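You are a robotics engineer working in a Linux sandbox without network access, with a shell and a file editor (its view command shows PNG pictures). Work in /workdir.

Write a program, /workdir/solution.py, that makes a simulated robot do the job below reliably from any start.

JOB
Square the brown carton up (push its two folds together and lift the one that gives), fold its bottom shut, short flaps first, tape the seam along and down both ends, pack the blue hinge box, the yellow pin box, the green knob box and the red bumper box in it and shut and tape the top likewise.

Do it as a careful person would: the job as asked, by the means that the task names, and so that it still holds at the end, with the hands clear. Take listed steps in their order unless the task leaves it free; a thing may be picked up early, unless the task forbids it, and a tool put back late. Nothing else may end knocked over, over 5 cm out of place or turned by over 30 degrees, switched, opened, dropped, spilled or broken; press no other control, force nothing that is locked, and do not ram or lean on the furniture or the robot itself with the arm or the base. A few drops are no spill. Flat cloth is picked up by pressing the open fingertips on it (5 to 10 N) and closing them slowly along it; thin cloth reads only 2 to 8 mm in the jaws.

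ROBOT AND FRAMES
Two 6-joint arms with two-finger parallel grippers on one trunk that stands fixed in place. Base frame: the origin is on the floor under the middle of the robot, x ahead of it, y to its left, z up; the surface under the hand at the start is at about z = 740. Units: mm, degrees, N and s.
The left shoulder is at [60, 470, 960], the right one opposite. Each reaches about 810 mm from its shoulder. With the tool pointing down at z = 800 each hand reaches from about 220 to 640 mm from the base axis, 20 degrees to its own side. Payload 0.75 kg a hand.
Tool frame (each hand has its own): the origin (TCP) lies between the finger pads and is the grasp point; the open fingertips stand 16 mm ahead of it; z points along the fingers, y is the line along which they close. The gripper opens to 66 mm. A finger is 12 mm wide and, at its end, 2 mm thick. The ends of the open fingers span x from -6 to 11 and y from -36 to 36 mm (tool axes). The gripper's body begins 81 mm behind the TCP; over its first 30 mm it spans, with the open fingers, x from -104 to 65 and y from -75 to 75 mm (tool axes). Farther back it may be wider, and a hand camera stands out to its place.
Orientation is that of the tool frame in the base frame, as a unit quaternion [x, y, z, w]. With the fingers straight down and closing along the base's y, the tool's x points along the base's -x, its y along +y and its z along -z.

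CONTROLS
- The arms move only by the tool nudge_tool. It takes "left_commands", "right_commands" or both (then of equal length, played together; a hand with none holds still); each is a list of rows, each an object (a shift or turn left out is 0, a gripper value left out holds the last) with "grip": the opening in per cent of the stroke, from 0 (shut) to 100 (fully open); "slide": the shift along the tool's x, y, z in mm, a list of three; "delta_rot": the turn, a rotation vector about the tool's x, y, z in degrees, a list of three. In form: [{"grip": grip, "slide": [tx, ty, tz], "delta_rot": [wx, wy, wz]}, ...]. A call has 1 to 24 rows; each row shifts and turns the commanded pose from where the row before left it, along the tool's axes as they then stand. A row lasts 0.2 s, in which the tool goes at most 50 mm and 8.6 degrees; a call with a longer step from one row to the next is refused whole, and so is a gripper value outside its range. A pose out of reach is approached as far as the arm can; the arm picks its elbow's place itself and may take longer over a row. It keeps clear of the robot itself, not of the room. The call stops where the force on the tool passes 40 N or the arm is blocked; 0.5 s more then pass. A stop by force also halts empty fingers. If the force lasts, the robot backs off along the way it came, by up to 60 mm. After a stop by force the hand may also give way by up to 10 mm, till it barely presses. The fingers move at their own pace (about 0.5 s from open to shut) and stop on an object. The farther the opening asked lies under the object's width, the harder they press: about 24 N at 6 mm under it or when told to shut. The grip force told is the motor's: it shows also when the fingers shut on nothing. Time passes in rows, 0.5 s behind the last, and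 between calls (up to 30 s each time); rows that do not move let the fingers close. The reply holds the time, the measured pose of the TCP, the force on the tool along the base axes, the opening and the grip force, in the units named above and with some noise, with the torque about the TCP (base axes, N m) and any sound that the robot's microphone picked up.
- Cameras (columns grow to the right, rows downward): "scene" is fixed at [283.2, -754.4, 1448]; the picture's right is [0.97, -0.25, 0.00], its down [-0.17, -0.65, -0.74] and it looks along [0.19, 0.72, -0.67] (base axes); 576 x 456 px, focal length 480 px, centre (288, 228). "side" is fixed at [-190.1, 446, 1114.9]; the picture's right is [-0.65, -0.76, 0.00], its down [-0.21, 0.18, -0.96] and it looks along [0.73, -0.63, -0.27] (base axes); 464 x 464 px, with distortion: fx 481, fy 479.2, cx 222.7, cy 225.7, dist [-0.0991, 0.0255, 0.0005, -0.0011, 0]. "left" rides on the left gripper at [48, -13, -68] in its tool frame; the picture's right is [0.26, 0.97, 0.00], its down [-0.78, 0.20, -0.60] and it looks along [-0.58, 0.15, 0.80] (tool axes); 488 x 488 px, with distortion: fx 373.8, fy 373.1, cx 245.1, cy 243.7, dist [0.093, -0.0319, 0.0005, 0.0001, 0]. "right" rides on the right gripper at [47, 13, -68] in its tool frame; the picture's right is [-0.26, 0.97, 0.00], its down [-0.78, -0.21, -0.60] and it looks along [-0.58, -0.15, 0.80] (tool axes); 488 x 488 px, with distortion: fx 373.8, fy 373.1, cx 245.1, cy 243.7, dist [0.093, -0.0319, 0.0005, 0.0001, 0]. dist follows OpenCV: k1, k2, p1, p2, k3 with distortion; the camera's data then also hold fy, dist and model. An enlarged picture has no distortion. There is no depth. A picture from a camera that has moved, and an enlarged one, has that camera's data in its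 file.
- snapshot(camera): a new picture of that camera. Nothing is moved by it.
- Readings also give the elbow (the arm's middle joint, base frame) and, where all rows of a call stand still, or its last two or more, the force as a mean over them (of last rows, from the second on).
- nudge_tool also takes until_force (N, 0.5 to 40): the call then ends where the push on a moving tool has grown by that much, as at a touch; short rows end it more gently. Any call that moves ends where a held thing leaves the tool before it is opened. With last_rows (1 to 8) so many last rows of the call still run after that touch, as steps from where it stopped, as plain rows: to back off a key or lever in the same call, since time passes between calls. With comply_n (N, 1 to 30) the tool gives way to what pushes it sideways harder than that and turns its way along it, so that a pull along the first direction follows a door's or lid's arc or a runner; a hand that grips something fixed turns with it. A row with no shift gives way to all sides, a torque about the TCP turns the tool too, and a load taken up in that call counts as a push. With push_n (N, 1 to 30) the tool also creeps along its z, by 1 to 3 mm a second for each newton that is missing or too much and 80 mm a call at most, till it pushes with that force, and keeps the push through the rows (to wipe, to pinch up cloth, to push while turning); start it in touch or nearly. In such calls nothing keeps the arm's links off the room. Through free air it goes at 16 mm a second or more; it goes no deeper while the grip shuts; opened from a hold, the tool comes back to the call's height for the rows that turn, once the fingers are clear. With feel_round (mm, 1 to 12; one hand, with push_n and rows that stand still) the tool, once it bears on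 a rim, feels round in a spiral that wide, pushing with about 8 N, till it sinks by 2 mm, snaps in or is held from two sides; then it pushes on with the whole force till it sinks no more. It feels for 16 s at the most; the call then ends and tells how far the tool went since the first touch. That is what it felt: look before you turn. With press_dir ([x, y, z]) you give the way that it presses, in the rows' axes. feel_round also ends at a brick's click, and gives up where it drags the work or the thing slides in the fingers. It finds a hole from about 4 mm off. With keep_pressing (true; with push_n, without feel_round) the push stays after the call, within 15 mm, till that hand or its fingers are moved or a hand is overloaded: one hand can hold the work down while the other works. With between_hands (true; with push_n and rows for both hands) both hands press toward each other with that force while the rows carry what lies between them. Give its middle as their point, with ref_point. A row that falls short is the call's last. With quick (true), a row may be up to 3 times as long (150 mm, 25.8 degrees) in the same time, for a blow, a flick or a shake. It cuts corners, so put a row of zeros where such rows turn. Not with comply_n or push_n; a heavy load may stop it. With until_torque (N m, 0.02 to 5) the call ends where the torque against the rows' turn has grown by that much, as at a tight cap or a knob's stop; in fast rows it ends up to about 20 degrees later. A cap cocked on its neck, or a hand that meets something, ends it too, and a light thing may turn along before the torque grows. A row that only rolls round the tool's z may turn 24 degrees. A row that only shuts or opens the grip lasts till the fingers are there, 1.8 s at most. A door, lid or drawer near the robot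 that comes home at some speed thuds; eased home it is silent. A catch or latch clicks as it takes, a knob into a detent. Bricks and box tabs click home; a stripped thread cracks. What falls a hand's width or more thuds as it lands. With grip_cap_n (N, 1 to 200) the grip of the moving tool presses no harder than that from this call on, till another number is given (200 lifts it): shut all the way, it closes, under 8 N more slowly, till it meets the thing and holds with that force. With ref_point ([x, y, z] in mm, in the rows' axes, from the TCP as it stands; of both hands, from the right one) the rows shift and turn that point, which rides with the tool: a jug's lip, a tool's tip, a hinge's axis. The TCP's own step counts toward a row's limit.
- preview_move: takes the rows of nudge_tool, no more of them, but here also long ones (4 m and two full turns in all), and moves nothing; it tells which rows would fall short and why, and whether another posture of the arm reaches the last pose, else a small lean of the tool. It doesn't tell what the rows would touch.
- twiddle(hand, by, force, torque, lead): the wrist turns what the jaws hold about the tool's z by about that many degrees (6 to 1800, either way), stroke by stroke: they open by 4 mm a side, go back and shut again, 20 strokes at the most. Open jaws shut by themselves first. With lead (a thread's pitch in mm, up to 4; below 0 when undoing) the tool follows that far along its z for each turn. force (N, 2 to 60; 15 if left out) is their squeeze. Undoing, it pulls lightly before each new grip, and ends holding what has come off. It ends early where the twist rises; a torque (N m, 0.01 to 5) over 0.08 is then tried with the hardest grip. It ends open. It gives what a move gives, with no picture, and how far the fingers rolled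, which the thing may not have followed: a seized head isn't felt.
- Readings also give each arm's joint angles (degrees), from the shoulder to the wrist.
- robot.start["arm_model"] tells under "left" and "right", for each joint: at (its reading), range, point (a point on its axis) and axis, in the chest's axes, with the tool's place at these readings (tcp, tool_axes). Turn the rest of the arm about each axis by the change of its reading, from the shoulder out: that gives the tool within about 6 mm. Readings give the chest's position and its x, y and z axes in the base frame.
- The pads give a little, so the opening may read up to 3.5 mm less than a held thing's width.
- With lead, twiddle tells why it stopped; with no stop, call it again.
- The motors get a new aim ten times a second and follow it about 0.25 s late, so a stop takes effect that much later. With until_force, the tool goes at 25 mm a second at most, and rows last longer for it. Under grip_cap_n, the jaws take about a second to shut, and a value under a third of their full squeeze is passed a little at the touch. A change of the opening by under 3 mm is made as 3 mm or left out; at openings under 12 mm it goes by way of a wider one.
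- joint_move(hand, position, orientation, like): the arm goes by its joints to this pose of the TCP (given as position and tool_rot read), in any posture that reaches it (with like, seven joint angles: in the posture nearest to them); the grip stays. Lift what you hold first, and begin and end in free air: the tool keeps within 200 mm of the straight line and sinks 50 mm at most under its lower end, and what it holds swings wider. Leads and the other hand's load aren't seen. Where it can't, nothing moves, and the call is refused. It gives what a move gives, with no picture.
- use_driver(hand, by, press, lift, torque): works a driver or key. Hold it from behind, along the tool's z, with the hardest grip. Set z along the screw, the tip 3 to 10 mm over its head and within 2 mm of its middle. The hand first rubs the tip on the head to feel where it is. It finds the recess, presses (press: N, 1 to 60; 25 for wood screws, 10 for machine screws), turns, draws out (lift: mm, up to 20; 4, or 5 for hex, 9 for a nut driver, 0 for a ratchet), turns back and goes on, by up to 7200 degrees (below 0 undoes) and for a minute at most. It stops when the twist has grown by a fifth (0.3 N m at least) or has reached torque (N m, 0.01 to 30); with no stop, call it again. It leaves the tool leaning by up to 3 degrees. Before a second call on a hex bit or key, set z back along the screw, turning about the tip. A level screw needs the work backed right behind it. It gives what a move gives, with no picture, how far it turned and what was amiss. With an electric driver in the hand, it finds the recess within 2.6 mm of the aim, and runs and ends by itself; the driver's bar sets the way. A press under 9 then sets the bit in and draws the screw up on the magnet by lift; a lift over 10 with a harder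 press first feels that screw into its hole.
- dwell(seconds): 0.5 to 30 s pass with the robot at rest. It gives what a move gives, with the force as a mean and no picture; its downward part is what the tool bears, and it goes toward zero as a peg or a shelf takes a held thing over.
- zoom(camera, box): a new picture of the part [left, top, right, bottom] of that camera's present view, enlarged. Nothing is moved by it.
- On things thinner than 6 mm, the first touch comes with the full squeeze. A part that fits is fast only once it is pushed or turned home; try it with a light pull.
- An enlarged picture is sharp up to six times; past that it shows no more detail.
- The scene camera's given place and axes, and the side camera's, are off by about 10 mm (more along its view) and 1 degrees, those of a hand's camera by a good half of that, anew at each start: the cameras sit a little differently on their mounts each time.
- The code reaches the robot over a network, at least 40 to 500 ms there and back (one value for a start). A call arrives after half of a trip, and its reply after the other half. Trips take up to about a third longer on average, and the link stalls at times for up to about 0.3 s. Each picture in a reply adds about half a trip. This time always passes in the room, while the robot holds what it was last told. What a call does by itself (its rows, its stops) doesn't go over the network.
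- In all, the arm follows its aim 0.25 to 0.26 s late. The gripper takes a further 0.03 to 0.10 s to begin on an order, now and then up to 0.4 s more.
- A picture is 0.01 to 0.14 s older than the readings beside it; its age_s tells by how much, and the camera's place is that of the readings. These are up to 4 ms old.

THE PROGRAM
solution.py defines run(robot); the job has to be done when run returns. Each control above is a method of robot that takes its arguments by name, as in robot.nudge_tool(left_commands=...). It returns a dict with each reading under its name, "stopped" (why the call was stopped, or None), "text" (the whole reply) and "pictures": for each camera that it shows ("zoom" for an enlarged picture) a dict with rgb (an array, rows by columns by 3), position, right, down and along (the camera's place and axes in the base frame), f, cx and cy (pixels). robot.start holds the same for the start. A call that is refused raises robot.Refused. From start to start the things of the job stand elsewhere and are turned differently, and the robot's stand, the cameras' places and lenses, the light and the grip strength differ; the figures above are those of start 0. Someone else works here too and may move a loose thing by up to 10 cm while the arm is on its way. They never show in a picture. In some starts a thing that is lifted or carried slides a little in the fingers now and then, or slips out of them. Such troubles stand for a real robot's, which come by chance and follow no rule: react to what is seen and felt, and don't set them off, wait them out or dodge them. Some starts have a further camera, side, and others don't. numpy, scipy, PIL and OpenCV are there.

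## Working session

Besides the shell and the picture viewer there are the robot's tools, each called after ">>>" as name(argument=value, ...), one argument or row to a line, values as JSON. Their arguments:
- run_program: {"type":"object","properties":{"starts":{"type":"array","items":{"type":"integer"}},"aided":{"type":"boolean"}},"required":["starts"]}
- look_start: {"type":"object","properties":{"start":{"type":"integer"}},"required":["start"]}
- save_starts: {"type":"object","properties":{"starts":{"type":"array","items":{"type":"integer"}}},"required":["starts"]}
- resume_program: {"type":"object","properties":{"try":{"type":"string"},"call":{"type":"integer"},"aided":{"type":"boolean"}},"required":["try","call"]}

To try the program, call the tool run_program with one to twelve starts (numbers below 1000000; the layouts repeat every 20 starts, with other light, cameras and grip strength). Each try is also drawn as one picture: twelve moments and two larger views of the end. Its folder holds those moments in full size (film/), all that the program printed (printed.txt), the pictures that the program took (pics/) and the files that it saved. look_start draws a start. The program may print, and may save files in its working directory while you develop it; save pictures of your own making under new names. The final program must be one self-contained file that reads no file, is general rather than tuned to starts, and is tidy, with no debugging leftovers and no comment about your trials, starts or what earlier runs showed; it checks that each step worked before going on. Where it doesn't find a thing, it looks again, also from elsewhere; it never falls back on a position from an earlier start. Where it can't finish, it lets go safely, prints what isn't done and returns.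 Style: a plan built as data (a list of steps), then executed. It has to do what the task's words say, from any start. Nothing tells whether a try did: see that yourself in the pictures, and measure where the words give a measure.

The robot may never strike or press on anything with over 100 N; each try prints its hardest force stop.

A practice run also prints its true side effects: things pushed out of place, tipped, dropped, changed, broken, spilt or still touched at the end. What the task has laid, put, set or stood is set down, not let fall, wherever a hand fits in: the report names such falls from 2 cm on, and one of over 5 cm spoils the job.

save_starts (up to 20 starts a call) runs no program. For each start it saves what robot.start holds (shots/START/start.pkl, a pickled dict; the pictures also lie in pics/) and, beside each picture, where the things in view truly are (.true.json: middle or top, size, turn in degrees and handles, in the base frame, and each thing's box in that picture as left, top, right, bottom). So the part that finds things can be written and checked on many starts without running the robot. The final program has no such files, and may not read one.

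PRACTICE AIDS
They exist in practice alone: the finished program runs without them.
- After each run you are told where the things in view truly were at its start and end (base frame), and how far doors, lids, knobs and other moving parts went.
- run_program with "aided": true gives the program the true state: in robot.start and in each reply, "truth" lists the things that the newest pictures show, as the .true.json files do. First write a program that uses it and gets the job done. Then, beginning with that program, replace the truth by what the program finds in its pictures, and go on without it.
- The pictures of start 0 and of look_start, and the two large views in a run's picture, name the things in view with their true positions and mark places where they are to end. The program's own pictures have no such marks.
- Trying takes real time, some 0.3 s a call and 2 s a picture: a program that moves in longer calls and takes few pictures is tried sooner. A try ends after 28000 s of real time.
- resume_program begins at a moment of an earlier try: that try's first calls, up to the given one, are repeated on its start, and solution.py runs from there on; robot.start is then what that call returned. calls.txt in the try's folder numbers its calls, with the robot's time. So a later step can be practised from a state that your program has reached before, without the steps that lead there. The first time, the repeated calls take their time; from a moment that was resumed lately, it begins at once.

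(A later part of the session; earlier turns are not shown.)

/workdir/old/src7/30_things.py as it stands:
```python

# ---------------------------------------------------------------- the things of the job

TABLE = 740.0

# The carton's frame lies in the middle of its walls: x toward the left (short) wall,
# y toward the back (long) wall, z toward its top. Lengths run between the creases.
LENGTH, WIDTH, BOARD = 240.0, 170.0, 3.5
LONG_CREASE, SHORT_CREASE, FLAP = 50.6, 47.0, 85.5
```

```bash
cd /workdir; cat src/00_head.py src/10_arm.py
```

```text
"""Erect a flat carton, tape its bottom, pack four boxes and tape its top.

Lengths are in mm and angles in degrees, in the robot's base frame.
"""
from copy import copy
from functools import cached_property
from itertools import product

import cv2
import numpy as np
from scipy.ndimage import gaussian_filter1d, map_coordinates
from scipy.optimize import least_squares
from scipy.spatial.distance import cdist
from scipy.spatial.transform import Rotation

HANDS = ("left", "right")
OTHER = {"left": "right", "right": "left"}
SIDE = {"left": 1, "right": -1}
X, Y, Z = np.eye(3)


class Failed(Exception):
    """A step did not work out."""


# ---------------------------------------------------------------- geometry

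def vec(*v):
    return np.array(v, float)


def norm(v):
    return float(np.linalg.norm(v))


def unit(v):
    v = np.asarray(v, float)
    return v / np.linalg.norm(v, axis=-1, keepdims=True)


def sin(a):
    return np.sin(np.radians(a))


def cos(a):
    return np.cos(np.radians(a))


def atan2(y, x):
    return np.degrees(np.arctan2(y, x))


def wrap(a, period=360.0):
    return (a + period / 2) % period - period / 2


def rx(a):
    c, s = cos(a), sin(a)
    return np.array([[1, 0, 0], [0, c, -s], [0, s, c]])


def ry(a):
    c, s = cos(a), sin(a)
    return np.array([[c, 0, s], [0, 1, 0], [-s, 0, c]])


def rz(a):
    c, s = cos(a), sin(a)
    return np.array([[c, -s, 0], [s, c, 0], [0, 0, 1]])


def turn(rotvec):
    return cv2.Rodrigues(np.radians(np.asarray(rotvec, float)))[0]


def turn_of(matrix):
    return np.degrees(Rotation.from_matrix(matrix).as_rotvec())


def axes(z, y=None, x=None):
    """Axes with this z, and y (or x) as near as can be to the one given."""
    z = unit(z)
    x = unit(np.cross(y, z) if x is None else x - z * (z @ x))
    return np.column_stack([x, np.cross(z, x), z])


class Pose:
    """A rigid frame; `pose @ other` chains frames, `pose(points)` maps points.

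    As a goal for a hand it may also carry the force (N) that the hand is to exert there.
    """
    force = np.zeros(3)

    def __init__(self, p=(0, 0, 0), R=None):
        self.p = np.array(p, float)
        self.R = np.eye(3) if R is None else np.array(R, float)

    def __matmul__(self, other):
        return Pose(self(other.p), self.R @ other.R)

    def __call__(self, points):
        return np.asarray(points, float) @ self.R.T + self.p

    def __add__(self, shift):
        return Pose(self.p + shift, self.R)

    def __sub__(self, shift):
        return Pose(self.p - shift, self.R)

    def inv(self):
        return Pose(-self.R.T @ self.p, self.R.T)

    def pushing(self, force):
        pose = Pose(self.p, self.R)
        pose.force = np.asarray(force, float)
        return pose

    def back(self, distance):
        return self + -distance * self.R[:, 2]

    def turned(self, rotvec, about):
        R = turn(rotvec)
        return Pose(about + R @ (self.p - about), R @ self.R)

    def toward(self, other, share):
        return Pose(self.p + share * (other.p - self.p),
                    self.R @ turn(share * turn_of(self.R.T @ other.R))
                    ).pushing(self.force + share * (other.force - self.force))

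    def gap(self, other):
        return norm(other.p - self.p), norm(turn_of(self.R.T @ other.R))

    @property
    def yaw(self):
        return atan2(self.R[1, 0], self.R[0, 0])


def placed(x, y, z, yaw=0.0, roll=0.0):
    return Pose((x, y, z), rz(yaw) @ rx(roll))


def small_pose(six):
    return Pose(six[:3], turn(six[3:6]))


# ---------------------------------------------------------------- the robot

class Arm:
    """Kinematics of one arm, with the corrections that calibration finds.

    Joint angles are kept in the right arm's sense; the left arm mirrors them.
    """
    UPPER = vec(59.55, 0, 300)
    FORE, HAND = 300.0, 199.7
    LOW = vec(-175, -104, 2, -175, -105, -175)
    HIGH = vec(175, 70, 178, 175, 126, 175)
    STIFFNESS = vec(1350, 4500, 3800, 800, 1600, 250)   # N mm for each degree
    BODY = np.array([(0, -48, -89, 34), (0, 0, -89, 34), (0, 48, -89, 34), (46, -14, -80, 25), (46, 14, -80, 25),
                     (-74, 0, -140, 36), (0, 0, -130, 45), (0, 0, -170, 38)])   # balls: x, y, z, radius
    FRICTION = vec(0.26, 0.6, 0.43, 0.17, 0.13, 0.32)   # degrees that a joint stops short

    offset = np.zeros(3)   # of the arm's true place from the one that its readings go by

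    def __init__(self, name, start):
        self.name = name
        self.mirror = vec(-1, 1, 1, -1, 1, -1) if name == "left" else np.ones(6)
        self.shoulder = vec(*start["arm_model"][name]["point"][1]) + np.round(start["chest position"])
        self.zero = np.zeros(6)
        self.mount = Pose()
        self.given_camera = self.read_pose(start).inv() @ picture_pose(start["pictures"][name])

    def read_pose(self, reply):
        return Pose(reply[self.name + "_position"] + self.offset,
                    Rotation.from_quat(reply[self.name + "_tool_rot"]).as_matrix())

    def read_joints(self, reply):
        coarse = np.delete(reply[self.name + "_joint angles"], 2) * self.mirror
        fine = self.joints(self.read_pose(reply), coarse)
        return coarse if fine is None or np.abs(fine - coarse).max() > 1 else fine

    def links(self, q):
        """Elbow, wrist and tool pose at these joint angles."""
        upper = rz(q[0]) @ ry(q[1])
        fore = upper @ ry(q[2])
        elbow = self.shoulder + upper @ self.UPPER
        wrist = elbow + self.FORE * fore[:, 2]
        R = fore @ rz(q[3]) @ ry(q[4]) @ rz(q[5])
        return elbow, wrist, Pose(wrist + self.HAND * R[:, 2], R)

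    def tool(self, q):
        return self.links(q)[2]

    def balls(self, postures, width, held):
        """Centres (for each posture) and radii of balls that fill the arm, its hand and what it holds."""
        q = np.atleast_2d(postures)
        upper = Rotation.from_euler("ZY", q[:, :2], degrees=True)
        fore = Rotation.from_euler("ZY", np.c_[q[:, 0], q[:, 1] + q[:, 2]], degrees=True)
        R = (fore * Rotation.from_euler("ZYZ", q[:, 3:], degrees=True)).as_matrix()
        elbow = self.shoulder + upper.apply(self.UPPER)
        wrist = elbow + fore.apply(self.FORE * Z)
        fingers = [(3, s * (width / 2 + 1 + 0.22 * d), 16 - d, 5 + 0.3 * d) for s in (1, -1) for d in (5, 22, 45, 70)]
        own = np.vstack([fingers, self.BODY, *held])
        hand = wrist[:, None] + np.einsum("nij,mj->nmi", R, own[:, :3] + self.HAND * Z)
        forearm = np.linspace(wrist, elbow, 7, axis=1)
        return np.concatenate([hand, forearm], 1), np.r_[own[:, 3], [36] * 7]

    def give(self, q, force, at=None):
        """How far the soft joints have to be aimed past q to exert a force, at the TCP or at a point."""
        elbow, wrist, tool = self.links(q)
        across = rz(q[0]) @ Y
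        fore = rz(q[0]) @ ry(q[1] + q[2])
        shafts = [Z, across, across, fore[:, 2], fore @ rz(q[3]) @ Y, tool.R[:, 2]]
        levers = (tool.p if at is None else at) - np.array([self.shoulder] * 2 + [elbow] + [wrist] * 3)
        return (np.cross(shafts, levers) @ force) / self.STIFFNESS

    def sag(self, q):
        """How far the joints have to be aimed past q to carry the arm itself."""
        elbow, _, tool = self.links(q)
        return self.give(q, 12 * Z, elbow) * (0, 1, 0, 0, 0, 0) + self.give(q, 6.2 * Z, tool.back(120).p)

    def joints(self, pose, near=None):
        """Joint angles that give this tool pose, or None if it is too far."""
        w = pose.p - self.HAND * pose.R[:, 2] - self.shoulder
        r, d, a = np.hypot(w[0], w[1]), norm(w), norm(self.UPPER)
        c = (a * a + d * d - self.FORE ** 2) / (2 * a * d)
        if abs(c) > 1:
            return None
        upper = atan2(r, w[2]) - np.degrees(np.arccos(c))
        fore = atan2(r - a * sin(upper), w[2] - a * cos(upper)) % 360
        waist, lift = atan2(w[1], w[0]), upper - atan2(self.UPPER[0], self.UPPER[2])
        M = (rz(waist) @ ry(fore)).T @ pose.R
        bend = np.degrees(np.arccos(np.clip(M[2, 2], -1, 1)))
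        both = [vec(waist, lift, fore - lift, atan2(s * M[1, 2], s * M[0, 2]), s * bend,
                    atan2(s * M[2, 1], -s * M[2, 0])) for s in (1, -1)]
        if near is None:
            return both[0]
        return near + min((wrap(q - near) for q in both), key=lambda dq: np.abs(dq).sum())

    def ways(self, poses):
        """For both postures of the wrist: the margin left on a way through these poses, and the first angles."""
        first = self.joints(poses[0])
        if first is None:
            return [(-99.0, None)]
        ways = []
        for start in (wrap(first), wrap(first * (1, 1, 1, 1, -1, 1) + (0, 0, 0, 180, 0, 180))):
            q, room = start, self.margin(start)
            for a, b in zip(poses, poses[1:]):
                for share in np.linspace(0, 1, 2 + int(a.gap(b)[1] / 8 + a.gap(b)[0] / 50))[1:]:
                    q = self.joints(a.toward(b, share), q)
                    room = min(room, self.margin(q))
            ways.append((room, start))
        return ways

    def room(self, poses):
        return max(room for room, _ in self.ways(poses))

    def posture(self, poses, near):
        """Joint angles for the first of these poses from which the arm can go through them all."""
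        ways = [(min(room, 8) - np.abs(q - near).sum() / 200, q) for room, q in self.ways(poses) if room > 1.5]
        if not ways:
            raise Failed(f"the {self.name} hand cannot reach {poses[0].p.round()}")
        return max(ways, key=lambda way: way[0])[1]

    def margin(self, q):
        """Degrees left to the nearest joint limit, for true joint angles."""
        if q is None:
            return -99.0
        return min((q - self.zero - self.LOW).min(), (self.HIGH - q + self.zero).min())

    @property
    def camera(self):
        """The hand camera's true pose in the tool frame."""
        return self.mount @ self.given_camera


def picture_pose(picture):
    R = np.column_stack([picture["right"], picture["down"], picture["along"]])
    return Pose(picture["position"], Rotation.from_matrix(R).as_matrix())


class View:
    """A picture together with the pose and the lens of its camera."""

    def __init__(self, picture, camera):
        self.camera = camera
        self.rgb = picture["rgb"]
        self.given = self.pose = picture_pose(picture)
        self.focal = vec(picture["f"], picture.get("fy", picture["f"]))
        self.centre = vec(picture["cx"], picture["cy"])
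        self.dist = np.array(picture.get("dist", np.zeros(5)), float)
        self.joints = None   # as read, of the camera's arm
        self.robot = None    # centres and radii of balls that fill what shows of the robot

    def pixels(self, points, pose=None):
        """Where points show; those behind or far beside the camera land far outside."""
        local = (pose or self.pose).inv()(points)
        xy = local[..., :2] / np.maximum(local[..., 2:], 1e-3)
        r2 = np.minimum((xy ** 2).sum(-1, keepdims=True), 1.5)
        xy = xy * (1 + self.dist[0] * r2 + self.dist[1] * r2 ** 2)
        return np.clip(xy * self.focal + self.centre - 0.5, -1e4, 1e4)

    def local_rays(self, pixels):
        xy = seen = (np.asarray(pixels, float) + 0.5 - self.centre) / self.focal
        for _ in range(6):
            r2 = (xy ** 2).sum(-1, keepdims=True)
            xy = seen / (1 + self.dist[0] * r2 + self.dist[1] * r2 ** 2)
        return unit(np.concatenate([xy, np.ones_like(xy[..., :1])], -1))

    def on_level(self, pixels, z):
        """The points at height z that show at these pixels."""
        rays = self.local_rays(pixels) @ self.pose.R.T
        return self.pose.p + rays * (z - self.pose.p[2]) / np.minimum(rays[..., 2:], -1e-3)

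    def inside(self, pixels, border=3):
        size = vec(*self.rgb.shape[1::-1])
        return ((pixels >= border) & (pixels <= size - 1 - border)).all(-1)


class Rig:
    """Moves the two arms in true (calibrated) coordinates and takes their pictures.

    The joints are soft, so each command is aimed off by what friction, sag and
    the wanted force will take away.
    """
    STROKE = 66.0
    sounds = ""
    PARKED = {"left": vec(-15, -25, 115, 0, 85, -15), "right": vec(15, -25, 115, 0, 85, 15)}

    def __init__(self, robot):
        self.robot = robot
        self.reply = robot.start
        self.arms = {h: Arm(h, robot.start) for h in HANDS}
        self.sent, self.aim, self.push, self.trend, self.trim, self.load = {}, {}, {}, {}, {}, {}
        self.held = {hand: [] for hand in HANDS}   # balls in the tool frame
        self.point = {hand: np.zeros(3) for hand in HANDS}   # where in the tool frame forces act
        self.blocks = {}                           # the things to keep clear of, by name
        for hand in HANDS:
            self.load[hand] = (0.0, np.zeros(3))
            self.take_over(hand)

    def take_over(self, hand):
        """The robot has dropped its command and holds the measured pose."""
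        self.sent[hand] = self.arms[hand].read_pose(self.reply)
        self.aim[hand] = self.arms[hand].read_joints(self.reply)
        self.push[hand], self.trend[hand], self.trim[hand] = np.zeros(3), np.zeros(6), np.zeros(6)

    def shift(self, by):
        """The arms have turned out to stand this far from where they were taken to."""
        for hand, arm in self.arms.items():
            arm.shoulder, arm.offset, self.sent[hand] = arm.shoulder + by, arm.offset + by, self.sent[hand] + by

    def joints(self, hand):
        return self.arms[hand].read_joints(self.reply) + self.arms[hand].zero

    def pose(self, hand):
        return self.arms[hand].tool(self.joints(hand))

    def aimed(self, hand):
        return self.arms[hand].tool(self.aim[hand] + self.arms[hand].zero).pushing(self.push[hand])

    def width(self, hand):
        return self.reply[hand + "_gripper_width"]

    def call(self, control, **arguments):
        self.reply = getattr(self.robot, control)(**arguments)
        self.sounds += str(self.reply.get("heard", ""))
        return self.reply

    def heard(self):
        """The sounds since this was last asked."""
        sounds, self.sounds = self.sounds, ""
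        return sounds

    def wait(self, seconds=0.5):
        self.call("dwell", seconds=seconds)

    def grip(self, hand, width, **options):
        """Set the opening in mm; returns the opening that the fingers came to."""
        rows = [{"grip": float(np.clip(100 * width / self.STROKE, 0, 100))}]
        self.call("nudge_tool", **{hand + "_commands": rows}, **options)
        if self.reply["stopped"]:
            self.take_over(hand)
        return self.width(hand)

    def command(self, hand, q, force):
        """The pose to send so that the arm comes to these true joint angles."""
        arm, (weight, middle) = self.arms[hand], self.load[hand]
        read = q - arm.zero
        self.trend[hand] = np.clip(self.trend[hand] + (read - self.aim[hand]) / 0.2, -1, 1)
        self.aim[hand], self.push[hand] = read, force
        return arm.tool(read + arm.FRICTION * self.trend[hand] + self.trim[hand] + arm.sag(q)
                        + arm.give(q, force, arm.tool(q)(self.point[hand]))
                        + arm.give(q, weight * Z, arm.tool(q)(middle)))

    def play(self, tracks, **options):
        """Run equally long lists of (true joint angles, force); True if not stopped."""
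        rows = {h: [] for h in tracks}
        for points in zip(*tracks.values()):
            goals = {h: self.command(h, *point) for h, point in zip(tracks, points)}
            count = max(1, int(np.ceil(max(np.divide(self.sent[h].gap(goals[h]), (48, 8.3)).max() for h in goals))))
            for hand, goal in goals.items():
                for left in range(count, 0, -1):
                    pose = self.sent[hand].toward(goal, 1 / left)
                    step, self.sent[hand] = self.sent[hand].inv() @ pose, pose
                    rows[hand].append({"slide": step.p.tolist(), "delta_rot": turn_of(step.R).tolist()})
        for first in range(0, len(rows[hand]), 24):
            self.call("nudge_tool", **{h + "_commands": r[first:first + 24] for h, r in rows.items()}, **options)
            if self.reply["stopped"]:
                for hand in tracks:
                    self.take_over(hand)
                return False
        return True

    def tracks(self, paths, step=35.0, swing=7.0):
        """Joint angles and forces along straight lines through equally many poses for each hand."""
        here = {h: self.aimed(h) for h in paths}
        tracks = {h: [(self.aim[h] + self.arms[h].zero, None)] for h in paths}
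        for goals in zip(*paths.values()):
            gaps = np.array([(*here[h].gap(goal), norm(goal.force - here[h].force)) for h, goal in zip(paths, goals)])
            done, stride = 0.0, 1 / max(1, np.ceil((gaps / (step, swing, step)).max()))
            while done < 0.9999:
                for share in np.minimum(1, done + stride / 2 ** np.arange(6)):
                    poses = {h: here[h].toward(goal, share) for h, goal in zip(paths, goals)}
                    joints = {h: self.arms[h].joints(poses[h], tracks[h][-1][0]) for h in paths}
                    for hand, q in joints.items():
                        if self.arms[hand].margin(q) < 1.5:
                            raise Failed(f"the {hand} hand cannot reach {poses[hand].p.round()}")
                    if all(np.abs(q - tracks[h][-1][0]).max() < 11 for h, q in joints.items()):
                        break
                for hand in paths:
                    tracks[hand].append((joints[hand], poses[hand].force))
                done = share
            here = dict(zip(paths, goals))
        return {h: track[1:] for h, track in tracks.items()}

    def move_both(self, paths, step=35.0, swing=7.0, **options):
        return self.play(self.tracks(paths, step, swing), **options)

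    def move(self, hand, *poses, **options):
        return self.move_both({hand: poses}, **options)

    def swing(self, goals, step=38.0):
        """Go to these true joint angles (a set for each hand), straight in joint space."""
        starts = {h: self.aim[h] + self.arms[h].zero for h in goals}
        count = 1
        for hand, goal in goals.items():
            self.trim[hand] = np.zeros(6)
            poses = [self.arms[hand].tool(q) for q in np.linspace(starts[hand], goal, 13)]
            gaps = np.array([a.gap(b) for a, b in zip(poses, poses[1:])])
            count = max(count, int(np.ceil(12 * (gaps / (step, step / 5)).max())))
        return self.play({h: [(q, np.zeros(3)) for q in np.linspace(starts[h], goal, count + 1)[1:]]
                          for h, goal in goals.items()})

    def solids(self, but=()):
        return [solid for name, thing in self.blocks.items() if name not in but for solid in thing.solids()]

    def balls(self, hand):
        centres, radii = self.arms[hand].balls(self.joints(hand), self.width(hand), self.held[hand])
        return centres[0], radii

    def clearance(self, hand, postures, but=()):
        """For each posture, how near the arm comes to a block or to the other arm."""
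        centres, radii = self.arms[hand].balls(postures, self.width(hand), self.held[hand])
        theirs, sizes = self.balls(OTHER[hand])
        gaps = [(cdist(centres.reshape(-1, 3), theirs) - sizes).min(1).reshape(len(centres), -1)]
        for pose, half in self.solids(but):
            beyond = np.abs(pose.inv()(centres)) - half
            gaps.append(np.linalg.norm(np.maximum(beyond, 0), axis=-1) + np.minimum(beyond.max(-1), 0))
        return (np.min(gaps, 0) - radii).min(1)

    def route(self, hand, goal, room=30.0):
        """Postures to swing through so that the arm gets to the goal clear of everything."""
        arm, weights = self.arms[hand], vec(7, 7, 5, 2.5, 3.5, 1.5)
        ends = np.array([self.aim[hand] + arm.zero, goal])
        near = self.clearance(hand, ends) - 2

        def length(*postures):
            return np.linalg.norm(np.diff(postures, axis=0) * weights, axis=1).sum()

        def free(a, b):
            postures = np.linspace(a, b, 2 + int(length(a, b) / 15))
            away = np.linalg.norm((postures[:, None] - ends) * weights, axis=-1)
            return (self.clearance(hand, postures) >= np.minimum(room, (near + 0.12 * away).min(1))).all()

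        if free(*ends):
            return [goal]
        random, reached, routes = np.random.default_rng(0), ([], []), []
        for i in range(900):
            middle = ends[0] + random.uniform() * (ends[1] - ends[0])
            via = np.clip(middle + random.normal(size=6) * (50 + i / 3) / weights,
                          arm.LOW + arm.zero + 5, arm.HIGH + arm.zero - 5)
            linked = [free(end, via) for end in ends]
            if all(linked):
                routes.append([via, goal])
            elif any(linked):
                side = linked.index(True)
                reached[side].append(via)
                for other in sorted(reached[1 - side], key=lambda q: length(q, via))[:2]:
                    if free(via, other):
                        routes.append([other, via, goal] if side else [via, other, goal])
            if len(routes) >= 12:
                break
        if not routes:
            raise Failed(f"the {hand} arm finds no free way")
        return min(routes, key=lambda vias: length(ends[0], *vias))

    def ease(self, hand, poses, but=()):
        """The least of the degrees left to the joints on a way, and the millimetres of room where it starts."""
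        return max(room if q is None else min(room, self.clearance(hand, q, but)[0])
                   for room, q in self.arms[hand].ways(poses))

    def travel(self, hand, *poses, step=38.0):
        """Go through free air to the first of these poses, in a posture that suits them all."""
        self.go(hand, self.arms[hand].posture(poses, self.joints(hand)), step)

    def go(self, hand, goal, step=38.0):
        for _ in range(3):
            if all(self.swing({hand: q}, step) for q in self.route(hand, goal)):
                shift, twist = self.pose(hand).gap(self.aimed(hand))
                if shift > 18 or twist > 6 or np.abs(self.joints(hand) - goal).max() > 30:
                    self.jump(hand, goal)
                return
        raise Failed(f"the {hand} arm is held up on its way")

    def parked(self, hand):
        return norm(self.joints(hand) - self.PARKED[hand]) < 10

    def park(self, *hands):
        for hand in hands:
            self.go(hand, self.PARKED[hand])

    def jump(self, hand, q):
        """Let the robot find its own way to these true joint angles; the command is then known exactly."""
        arm = self.arms[hand]
        pose = arm.tool(q - arm.zero)
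        self.call("joint_move", hand=hand, position=(pose.p - arm.offset).tolist(),
                  orientation=Rotation.from_matrix(pose.R).as_quat().tolist(),
                  like=np.insert((q - arm.zero) * arm.mirror, 2, 0).tolist())
        self.take_over(hand)
        if not self.reply["stopped"]:
            self.sent[hand], self.aim[hand] = pose, q - arm.zero

    def settle(self, hands, within=1.0, tries=4):
        """In free air, aim off by what the joints still fall short."""
        for _ in range(tries):
            off = [h for h in hands if max(self.pose(h).gap(self.aimed(h))) > within]
            if not off:
                return
            for hand in off:
                miss = self.aim[hand] - self.arms[hand].read_joints(self.reply)
                self.trim[hand] = self.trim[hand] + 0.8 * miss
                self.trend[hand] = np.clip(self.trend[hand] + miss / 0.4, -1, 1)
            self.move_both({h: [self.aimed(h)] for h in off})

    def look(self, hand):
        view = View(self.robot.snapshot(camera=hand)["pictures"][hand], hand)
        arm = self.arms[hand]
        view.joints = arm.read_joints(self.reply)
        view.robot = [np.concatenate([own[:8], other]) for own, other in zip(self.balls(hand), self.balls(OTHER[hand]))]
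        view.pose = self.true_camera(view, arm.zero, arm.mount)
        return view

    def true_camera(self, view, zero, mount):
        arm = self.arms[view.camera]
        return arm.tool(view.joints + zero) @ mount @ arm.tool(view.joints).inv() @ (view.given + arm.offset)
```

```bash
cd /workdir; cat src/20_calib.py src/30_things.py
```

```text
# ---------------------------------------------------------------- calibration

# Postures that show the bench from many sides, in an order that is free to swing through.
SURVEY = {
    "left": [(-80, 38, 34, 60, 118, 49), (-39, 40, 30, -30, 71, -100), (-72, 8, 95, 34, 43, -144),
             (-80, -21, 134, 50, 73, -8), (1, 34, 70, -52, 100, 43), (1, -8, 125, -64, 71, 17)],
    "right": [(-9, -6, 95, 59, 81, 73), (-20, 8, 106, 42, 90, -64), (71, -19, 136, -56, 80, -8),
              (65, 40, 59, -58, 103, -53), (53, 48, 30, -18, 109, 76), (62, -9, 105, -29, 33, 148)],
}

# Outline of an open finger as its hand camera sees it, in the tool frame: (from, to, samples).
FINGER_OUTLINE = [((-18.0, 37.4, -27.7), (-3.4, 33.3, 11.8), 14),
                  ((0.8, 32.8, 16.4), (5.8, 32.8, 16.4), 5),
                  ((8.8, 35.9, 13.5), (15.1, 49.9, -18.2), 14)]


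def sample(image, pixels):
    return map_coordinates(image, [pixels[..., 1], pixels[..., 0]], order=1, mode="nearest")


def fit_mount(arm, views):
    """How the camera sits on the hand, from where its open fingers show."""
    view = views[0]
    brightest = np.sort([v.rgb[..., 0] for v in views], axis=0)[-2:].mean(0)
    image = np.log(cv2.GaussianBlur(brightest, (0, 0), 0.8) + 25)
    flips = [vec(1, s, 1) for s in (1, -1)]
    points = np.vstack([np.linspace(a, b, n) * f for f in flips for a, b, n in FINGER_OUTLINE])
    along = np.vstack([[unit(np.subtract(b, a)) * f * f[1]] * n for f in flips for a, b, n in FINGER_OUTLINE])
    six = np.zeros(6)

    def shown(six, points):
        return view.pixels(points, small_pose(six) @ arm.given_camera)

    for reach in (70, 45, 25, 12, 6, 3):
        here = shown(six, points)
        outward = unit(shown(six, points + 0.1 * along) - here)[:, ::-1] * (1, -1)
        offsets = np.arange(-reach, reach + 0.1, 0.25)
        profile = sample(image, here[:, None] + offsets[:, None] * outward[:, None])
        rise = np.exp(profile[:, 6:]) - np.exp(profile[:, :-6]) if reach < 4 else profile[:, 6:] - profile[:, :-6]
        edge = here + offsets[3:-3][rise.argmax(1), None] * outward
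        good = view.inside(edge) & (rise.max(1) > 0.15)
        six = least_squares(
            lambda s: np.r_[((shown(s, points) - edge) * outward).sum(1)[good] / max(0.5, reach / 8),
                            s / (6, 6, 6, 0.7, 0.7, 0.7)], six, loss="soft_l1").x
    return six


def match_views(views):
    """Pairs of rays (view, ray, view, ray) that show the same spot."""
    sift = cv2.SIFT_create(1500, contrastThreshold=0.015)
    found = []
    for view in views:
        keys, marks = sift.detectAndCompute(cv2.cvtColor(view.rgb, cv2.COLOR_RGB2GRAY), None)
        found.append((view.local_rays([np.subtract(k.pt, 0.25) for k in keys]),
                      np.sqrt(marks / marks.sum(1, keepdims=True))))
    pairs = []
    for i, (rays_i, marks_i) in enumerate(found):
        for j, (rays_j, marks_j) in enumerate(found[:i]):
            alike = marks_i @ marks_j.T
            best = np.argpartition(-alike, 1, axis=1)[:, :2]
            unlike = 1 - np.take_along_axis(alike, best, 1)
            good = (unlike[:, 0] < 0.58 * unlike[:, 1]) & (alike.argmax(0)[best[:, 0]] == np.arange(len(best)))
            a, b = rays_i[good], rays_j[best[good, 0]]
            moved = np.linalg.norm(a - b, axis=1) > 0.02
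            a, b = a[moved], b[moved]
            if len(a) < 12:
                continue
            _, fits = cv2.findEssentialMat(a[:, :2] / a[:, 2:], b[:, :2] / b[:, 2:], np.eye(3),
                                           cv2.RANSAC, 0.999, 1 / 374)
            if fits is not None and fits.sum() >= 10:
                pairs += [(i, p, j, q) for p, q, ok in zip(a, b, fits[:, 0]) if ok]
    return pairs


def matched_spots(views, pairs):
    """Where the matched rays meet, of those that do so well and at a wide angle."""
    spots = []
    for i, a, j, b in pairs:
        a, b, base = views[i].pose.R @ a, views[j].pose.R @ b, views[j].pose.p - views[i].pose.p
        (along_a, along_b), miss, *_ = np.linalg.lstsq(np.c_[a, -b], base, rcond=None)
        if a @ b < cos(8) and min(along_a, along_b) > 100 and miss < 4:
            spots.append(views[i].pose.p + along_a * a)
    return np.reshape(spots, (-1, 3))


def fit_joint_zeros(rig, views, pairs):
    """Find the joints' zeros and the cameras' mounts that make all views agree.

    Returns for each hand how many matched spots bear the result out.
    """
    if not pairs:
        return dict.fromkeys(HANDS, 0)
    first, rays_a, second, rays_b = (np.array(column) for column in zip(*pairs))
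    count = len(views)
    prior = np.concatenate([np.r_[np.zeros(6), fit_mount(rig.arms[h], [v for v in views if v.camera == h])]
                            for h in HANDS] + [np.zeros(6 * count)])
    spread = np.r_[[1, 1, 1, 3, 3, 5, 0.8, 0.8, 0.8, 0.3, 0.3, 0.3] * 2, [0.5, 0.5, 0.5, 0.1, 0.1, 0.1] * count]
    state = prior.copy()

    def camera(i, state):
        own = state[12 * HANDS.index(views[i].camera):][:12]
        pose, slack = rig.true_camera(views[i], own[:6], small_pose(own[6:])), state[24 + 6 * i:][:6]
        return Pose(pose.p + slack[:3], turn(slack[3:]) @ pose.R)

    for scale in (30, 20, 10, 10, 5, 3, 2, 1, 1, 0.7, 0.5, 0.5):
        poses = [camera(i, state) for i in range(count)]
        chain = np.zeros((count, 6, len(state)))
        for i, pose in enumerate(poses):
            chain[i, :, 24 + 6 * i:30 + 6 * i] = np.eye(6)
            for k in 12 * HANDS.index(views[i].camera) + np.arange(12):
                other = camera(i, state + 0.01 * (np.arange(len(state)) == k))
                chain[i, :, k] = np.r_[other.p - pose.p, turn_of(other.R @ pose.R.T)] / 0.01
        places, turns = np.array([p.p for p in poses]), np.array([p.R for p in poses])
        a, b = np.einsum("nij,nj->ni", turns[first], rays_a), np.einsum("nij,nj->ni", turns[second], rays_b)
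        base, normal = places[second] - places[first], np.cross(a, b)
        by_a, by_b = np.cross(a, np.cross(b, base)), np.cross(b, np.cross(base, a))
        pixel = np.sqrt((by_a ** 2 + by_b ** 2).sum(1)) / views[0].focal[0]
        miss = (base * normal).sum(1) / pixel
        across = normal - unit(base) * (normal * unit(base)).sum(1, keepdims=True)
        slope = (np.einsum("ni,nik->nk", np.c_[-across, np.radians(by_a)], chain[first])
                 + np.einsum("ni,nik->nk", np.c_[across, np.radians(by_b)], chain[second]))
        weight = 1 / (1 + (miss / scale) ** 2) / scale
        slope *= (weight / pixel)[:, None]
        state -= np.linalg.solve(slope.T @ slope + np.diag(spread ** -2),
                                 slope.T @ (miss * weight) + (state - prior) / spread ** 2)
    for k, hand in enumerate(HANDS):
        rig.arms[hand].zero = state[12 * k:12 * k + 6]
        rig.arms[hand].mount = small_pose(state[12 * k + 6:12 * k + 12])
    for i, view in enumerate(views):
        view.pose = camera(i, state)
    owners = np.array([v.camera for v in views])[np.r_[first, second]][np.tile(np.abs(miss) < 1, 2)]
    return {h: int((owners == h).sum()) for h in HANDS}


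def survey(rig):
    views = []
    for hand in HANDS:
        rig.swing(rig.PARKED)
        for posture in SURVEY[hand]:
            rig.swing({hand: vec(*posture)})
            rig.wait()
            views.append(rig.look(hand))
    rig.swing(rig.PARKED)
    return views



# ---------------------------------------------------------------- the things of the job

TABLE = 740.0
BOARD = TABLE + 9   # the top of the board that the boxes wait on


def cuboid(low, high):
    """A solid as (its middle, its half sizes), from two corners."""
    return Pose((vec(*low) + high) / 2), (vec(*high) - low) / 2


def ring(centre, radius, count):
    """The sides of a polygon that stands for a level circle."""
    points = np.array([centre + rz(a) @ X * radius * (1 + 3.3 / count ** 2) for a in np.linspace(0, 360, count + 1)])
    return np.stack([points[:-1], points[1:]], 1)


class Thing:
    """Something that is made of cuboids."""
    name = tint = None
    turns = range(0, 360, 8)   # in which it is sought when it is lost
    plain = 0.15               # how well it must fit a picture to count as seen

    def __init__(self, pose, *parts):
        self.pose, self.parts = pose, parts

    def solids(self):
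        """The room that it takes."""
        return [(self.pose @ middle, half) for middle, half in self.parts]

    def body(self):
        """The cuboids that show in a picture."""
        return self.solids()

    def lines(self):
        return edges(self.body())

    def spots(self):
        """Points at which it shows its tint."""
        return np.vstack([pose(half * list(product((-0.6, 0, 0.6), (-0.6, 0, 0.6), [1]))) for pose, half in self.body()])

    def spread(self):
        """By about how much a fit may change it, in the terms of `moved`."""
        return vec(10, 10, 2.5, 0.4, 0.4, 5)

    def hinges(self):
        return []

    def moved(self, change):
        """A copy, shifted and turned about its origin by so much along the base's axes."""
        thing = copy(self)
        thing.pose = Pose(self.pose.p + change[:3], turn(change[3:6]) @ self.pose.R)
        return thing


class Carton(Thing):
    """The carton's walls and flaps.

    Its frame lies in the middle of the walls: z toward the end that is worked on,
    x toward the left (short) wall, y toward the near (long) wall.
    """
    SIDES = LEFT, NEAR, RIGHT, FAR = range(4)
    HALF_LENGTH, HALF_WIDTH, CARD = 120.0, 85.0, 3.5   # the first two to the walls' inner faces
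    LONG_CREASE, SHORT_CREASE, FLAP = 50.6, 47.0, 85.5
    END = HALF_LENGTH + CARD            # outer face of a short wall
    FLANK = HALF_WIDTH + CARD           # outer face of a long wall
    LID = LONG_CREASE + CARD / 2        # outer face of a shut end
    FLOOR = -SHORT_CREASE + CARD / 2    # inner face of the shut lower end
    RIM = LONG_CREASE + FLAP            # edge of an unfolded long flap
    FLAT = 88.0                         # the skew of the flat carton
    name, tint, turns, plain = "carton", "brown", range(-48, 49, 6), 0.125
    taped = False                       # its upper end

    def __init__(self, pose, skew=0.0, upper=(0, 0, 0, 0), lower=0.0):
        super().__init__(pose)
        self.skew = skew
        self.upper, self.lower = vec(*upper), lower   # how far the flaps are folded in; 90 where they are held flat

    def solids(self):
        short = (self.HALF_LENGTH * X, rz(-self.skew) @ X, self.HALF_WIDTH, self.SHORT_CREASE)
        long = (self.HALF_WIDTH * rz(-self.skew) @ Y, Y, self.HALF_LENGTH, self.LONG_CREASE)
        solids = []
        for (middle, out, half, crease), sign, upper in zip((short, long) * 2, (1, 1, -1, -1), self.upper):
            wall = self.pose @ Pose(sign * (middle + out * self.CARD / 2), axes(Z, y=sign * out))
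            solids.append((wall, vec(half, self.CARD / 2, crease)))
            for end, angle in ((wall, upper), (wall @ Pose(R=ry(180)), self.lower)):
                solids.append((end @ Pose(crease * Z, rx(angle)) @ Pose(self.FLAP / 2 * Z),
                               vec(half - 3, self.CARD / 2, self.FLAP / 2)))
        return solids

    def body(self):
        strip, half = cuboid((-self.HALF_LENGTH, -24, self.LID), (self.HALF_LENGTH, 24, self.LID + 2))
        return self.solids() + [(self.pose @ strip, half)] * self.taped

    def spots(self):
        return np.array([pose(vec(0.6 * half[0], 0, -0.4 * half[2])) for pose, half in self.solids()])

    @property
    def lying(self):
        return self.pose.R[2, 1] < -0.7

    def rest(self):
        """Take the small tilts out that a fit leaves, and set it on the table."""
        self.skew = self.FLAT if self.skew > 84 else self.skew
        height = self.CARD + self.HALF_WIDTH * cos(self.skew) if self.lying else self.LID if self.lower else self.RIM
        self.pose = placed(*self.pose.p[:2], TABLE + height, self.pose.yaw, -90 * self.lying)

    def hinges(self):
        """Those that are free to spring, by their places in a change; folded flaps keep it square."""
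        if not self.upper.any():
            return [] if self.lower else [6]
        return [7 + side for side in self.SIDES if self.upper[side] % 90]

    def bent(self, hinge):
        now = np.r_[self.skew, self.upper][hinge - 6]
        angles = range(-30, 90, 2) if hinge == 6 else np.clip(now + np.arange(-30, 31, 3), 2, 88)
        return [self.moved((angle - now) * (np.arange(11) == hinge)) for angle in angles]

    def spread(self):
        return np.r_[super().spread(), 0.6 if self.skew > 80 else 2, 4, 4, 4, 4]

    def moved(self, change):
        """The change may go on with that of the skew and those of the upper flaps."""
        carton = super().moved(change)
        if len(change) > 6:
            carton.skew = self.skew + change[6]
            carton.upper = np.where(self.upper % 90, np.clip(self.upper + change[7:], 1, 89), self.upper)
            if self.lying:   # the wall that it lies on stays where it is
                carton.pose = carton.pose @ Pose(self.HALF_WIDTH * (rz(-self.skew) - rz(-carton.skew)) @ Y)
        return carton


class Gun(Thing):
    """The tape gun; in its frame x runs along the handle to the head and z is up as it lies."""
    HEIGHT = 29.0
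    ROLLER, ROLLER_RADIUS = vec(141.5, -48.5, 0), 12.0
    HUB = vec(37.5, 11.3, 22)   # the middle of the roll's upper face
    name, tint, breadth = "tape gun", "red", 22.0
    WEIGHT, BALANCE = 3.5, vec(30, 0, 0)
    BALLS = np.array([(36, 13.5, 0, 62), (143.5, -46.5, 0, 30), (95, -25, 0, 40),
                      (-100, -15, 0, 25), (-140, -15, 0, 25)])
    GRASP = Pose((-42, -15, 0), axes(vec(1, 0, -1), x=Z))   # the tool's pose on the handle

    def __init__(self, pose):
        super().__init__(pose, cuboid((-153, -27, -29), (-18, -2, 15)), cuboid((-18, -63, -29), (155, 68, 29)))

    def rest(self):
        self.pose = placed(*self.pose.p[:2], TABLE + self.HEIGHT, self.pose.yaw)

    def body(self):
        middle, half = cuboid((-151, -25.5, -14), (-22.5, -4.5, 13))
        return [(self.pose @ middle, half)]

    def lines(self):
        rings = [ring(self.HUB, 37, 12), ring(self.HUB, 53.7, 16), ring(self.ROLLER + 23 * Z, 12, 6)]
        return np.vstack([super().lines(), self.pose(np.vstack(rings))])

    def spots(self):
        return self.pose([*ring(self.HUB, 24, 4)[:, 0], *[(x, -15, 5) for x in (-135, -100, -70, -40)]])


class Handle(Thing):
    """What the hand's camera sees of the gun that it holds; the frame has the gun's axes and lies at the grasp."""
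    tint = "red"
    OUTLINE = np.vstack([ring(Gun.HUB, 37, 48)[20:31], ring(Gun.HUB - 2 * Z, 37, 48)[20:31],
                         ring(Gun.HUB - 2 * Z, 53.6, 48)[20:32], ring(Gun.HUB - 48 * Z, 53.6, 48)[[21, 22, 23, 29, 30, 31]],
                         [[(-21.7, -9, 10), (-21.7, -21, 10)], [(-27, -4, 10), (-80, -4, 10)],
                          [(-27, -25.3, 10), (-80, -25.3, 10)]]]) - Gun.GRASP.p

    def lines(self):
        return self.pose(self.OUTLINE)

    def spots(self):
        return self.pose([(x, 0, 10) for x in (-20, -10, 0, 10)])

    def spread(self):
        return vec(4, 1, 3, 2, 2, 2)


class Box(Thing):
    """One of the boxes to pack; its frame lies in the middle of its underside, x along its length."""
    turns, plain = range(0, 180, 10), 0.12

    def __init__(self, name, size, seat):
        self.name, self.size, self.tint = name, vec(*size), name.split()[0]
        self.breadth = size[1]
        self.seat = seat   # its place on the carton's floor
        super().__init__(Pose(BOARD * Z), (Pose(size[2] / 2 * Z), self.size / 2))

    def spread(self):
        return vec(8, 8, 4, 0.4, 0.4, 6)

    def rest(self):
        self.pose = placed(*self.pose.p[:2], np.clip(self.pose.p[2], TABLE, BOARD), self.pose.yaw)


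BOXES = [("blue hinge box", (95, 50, 40), (30, -36)),
         ("yellow pin box", (70, 45, 30), (-62, 34)),
         ("green knob box", (80, 45, 40), (28, 35)),
         ("red bumper box", (70, 45, 25), (-62, -33))]

FURNITURE = {"table": Thing(Pose(), cuboid((255, -900, 0), (1100, 400, TABLE))),
             "stand": Thing(Pose(), cuboid((-400, -330, 0), (185, 330, 840)))}
```

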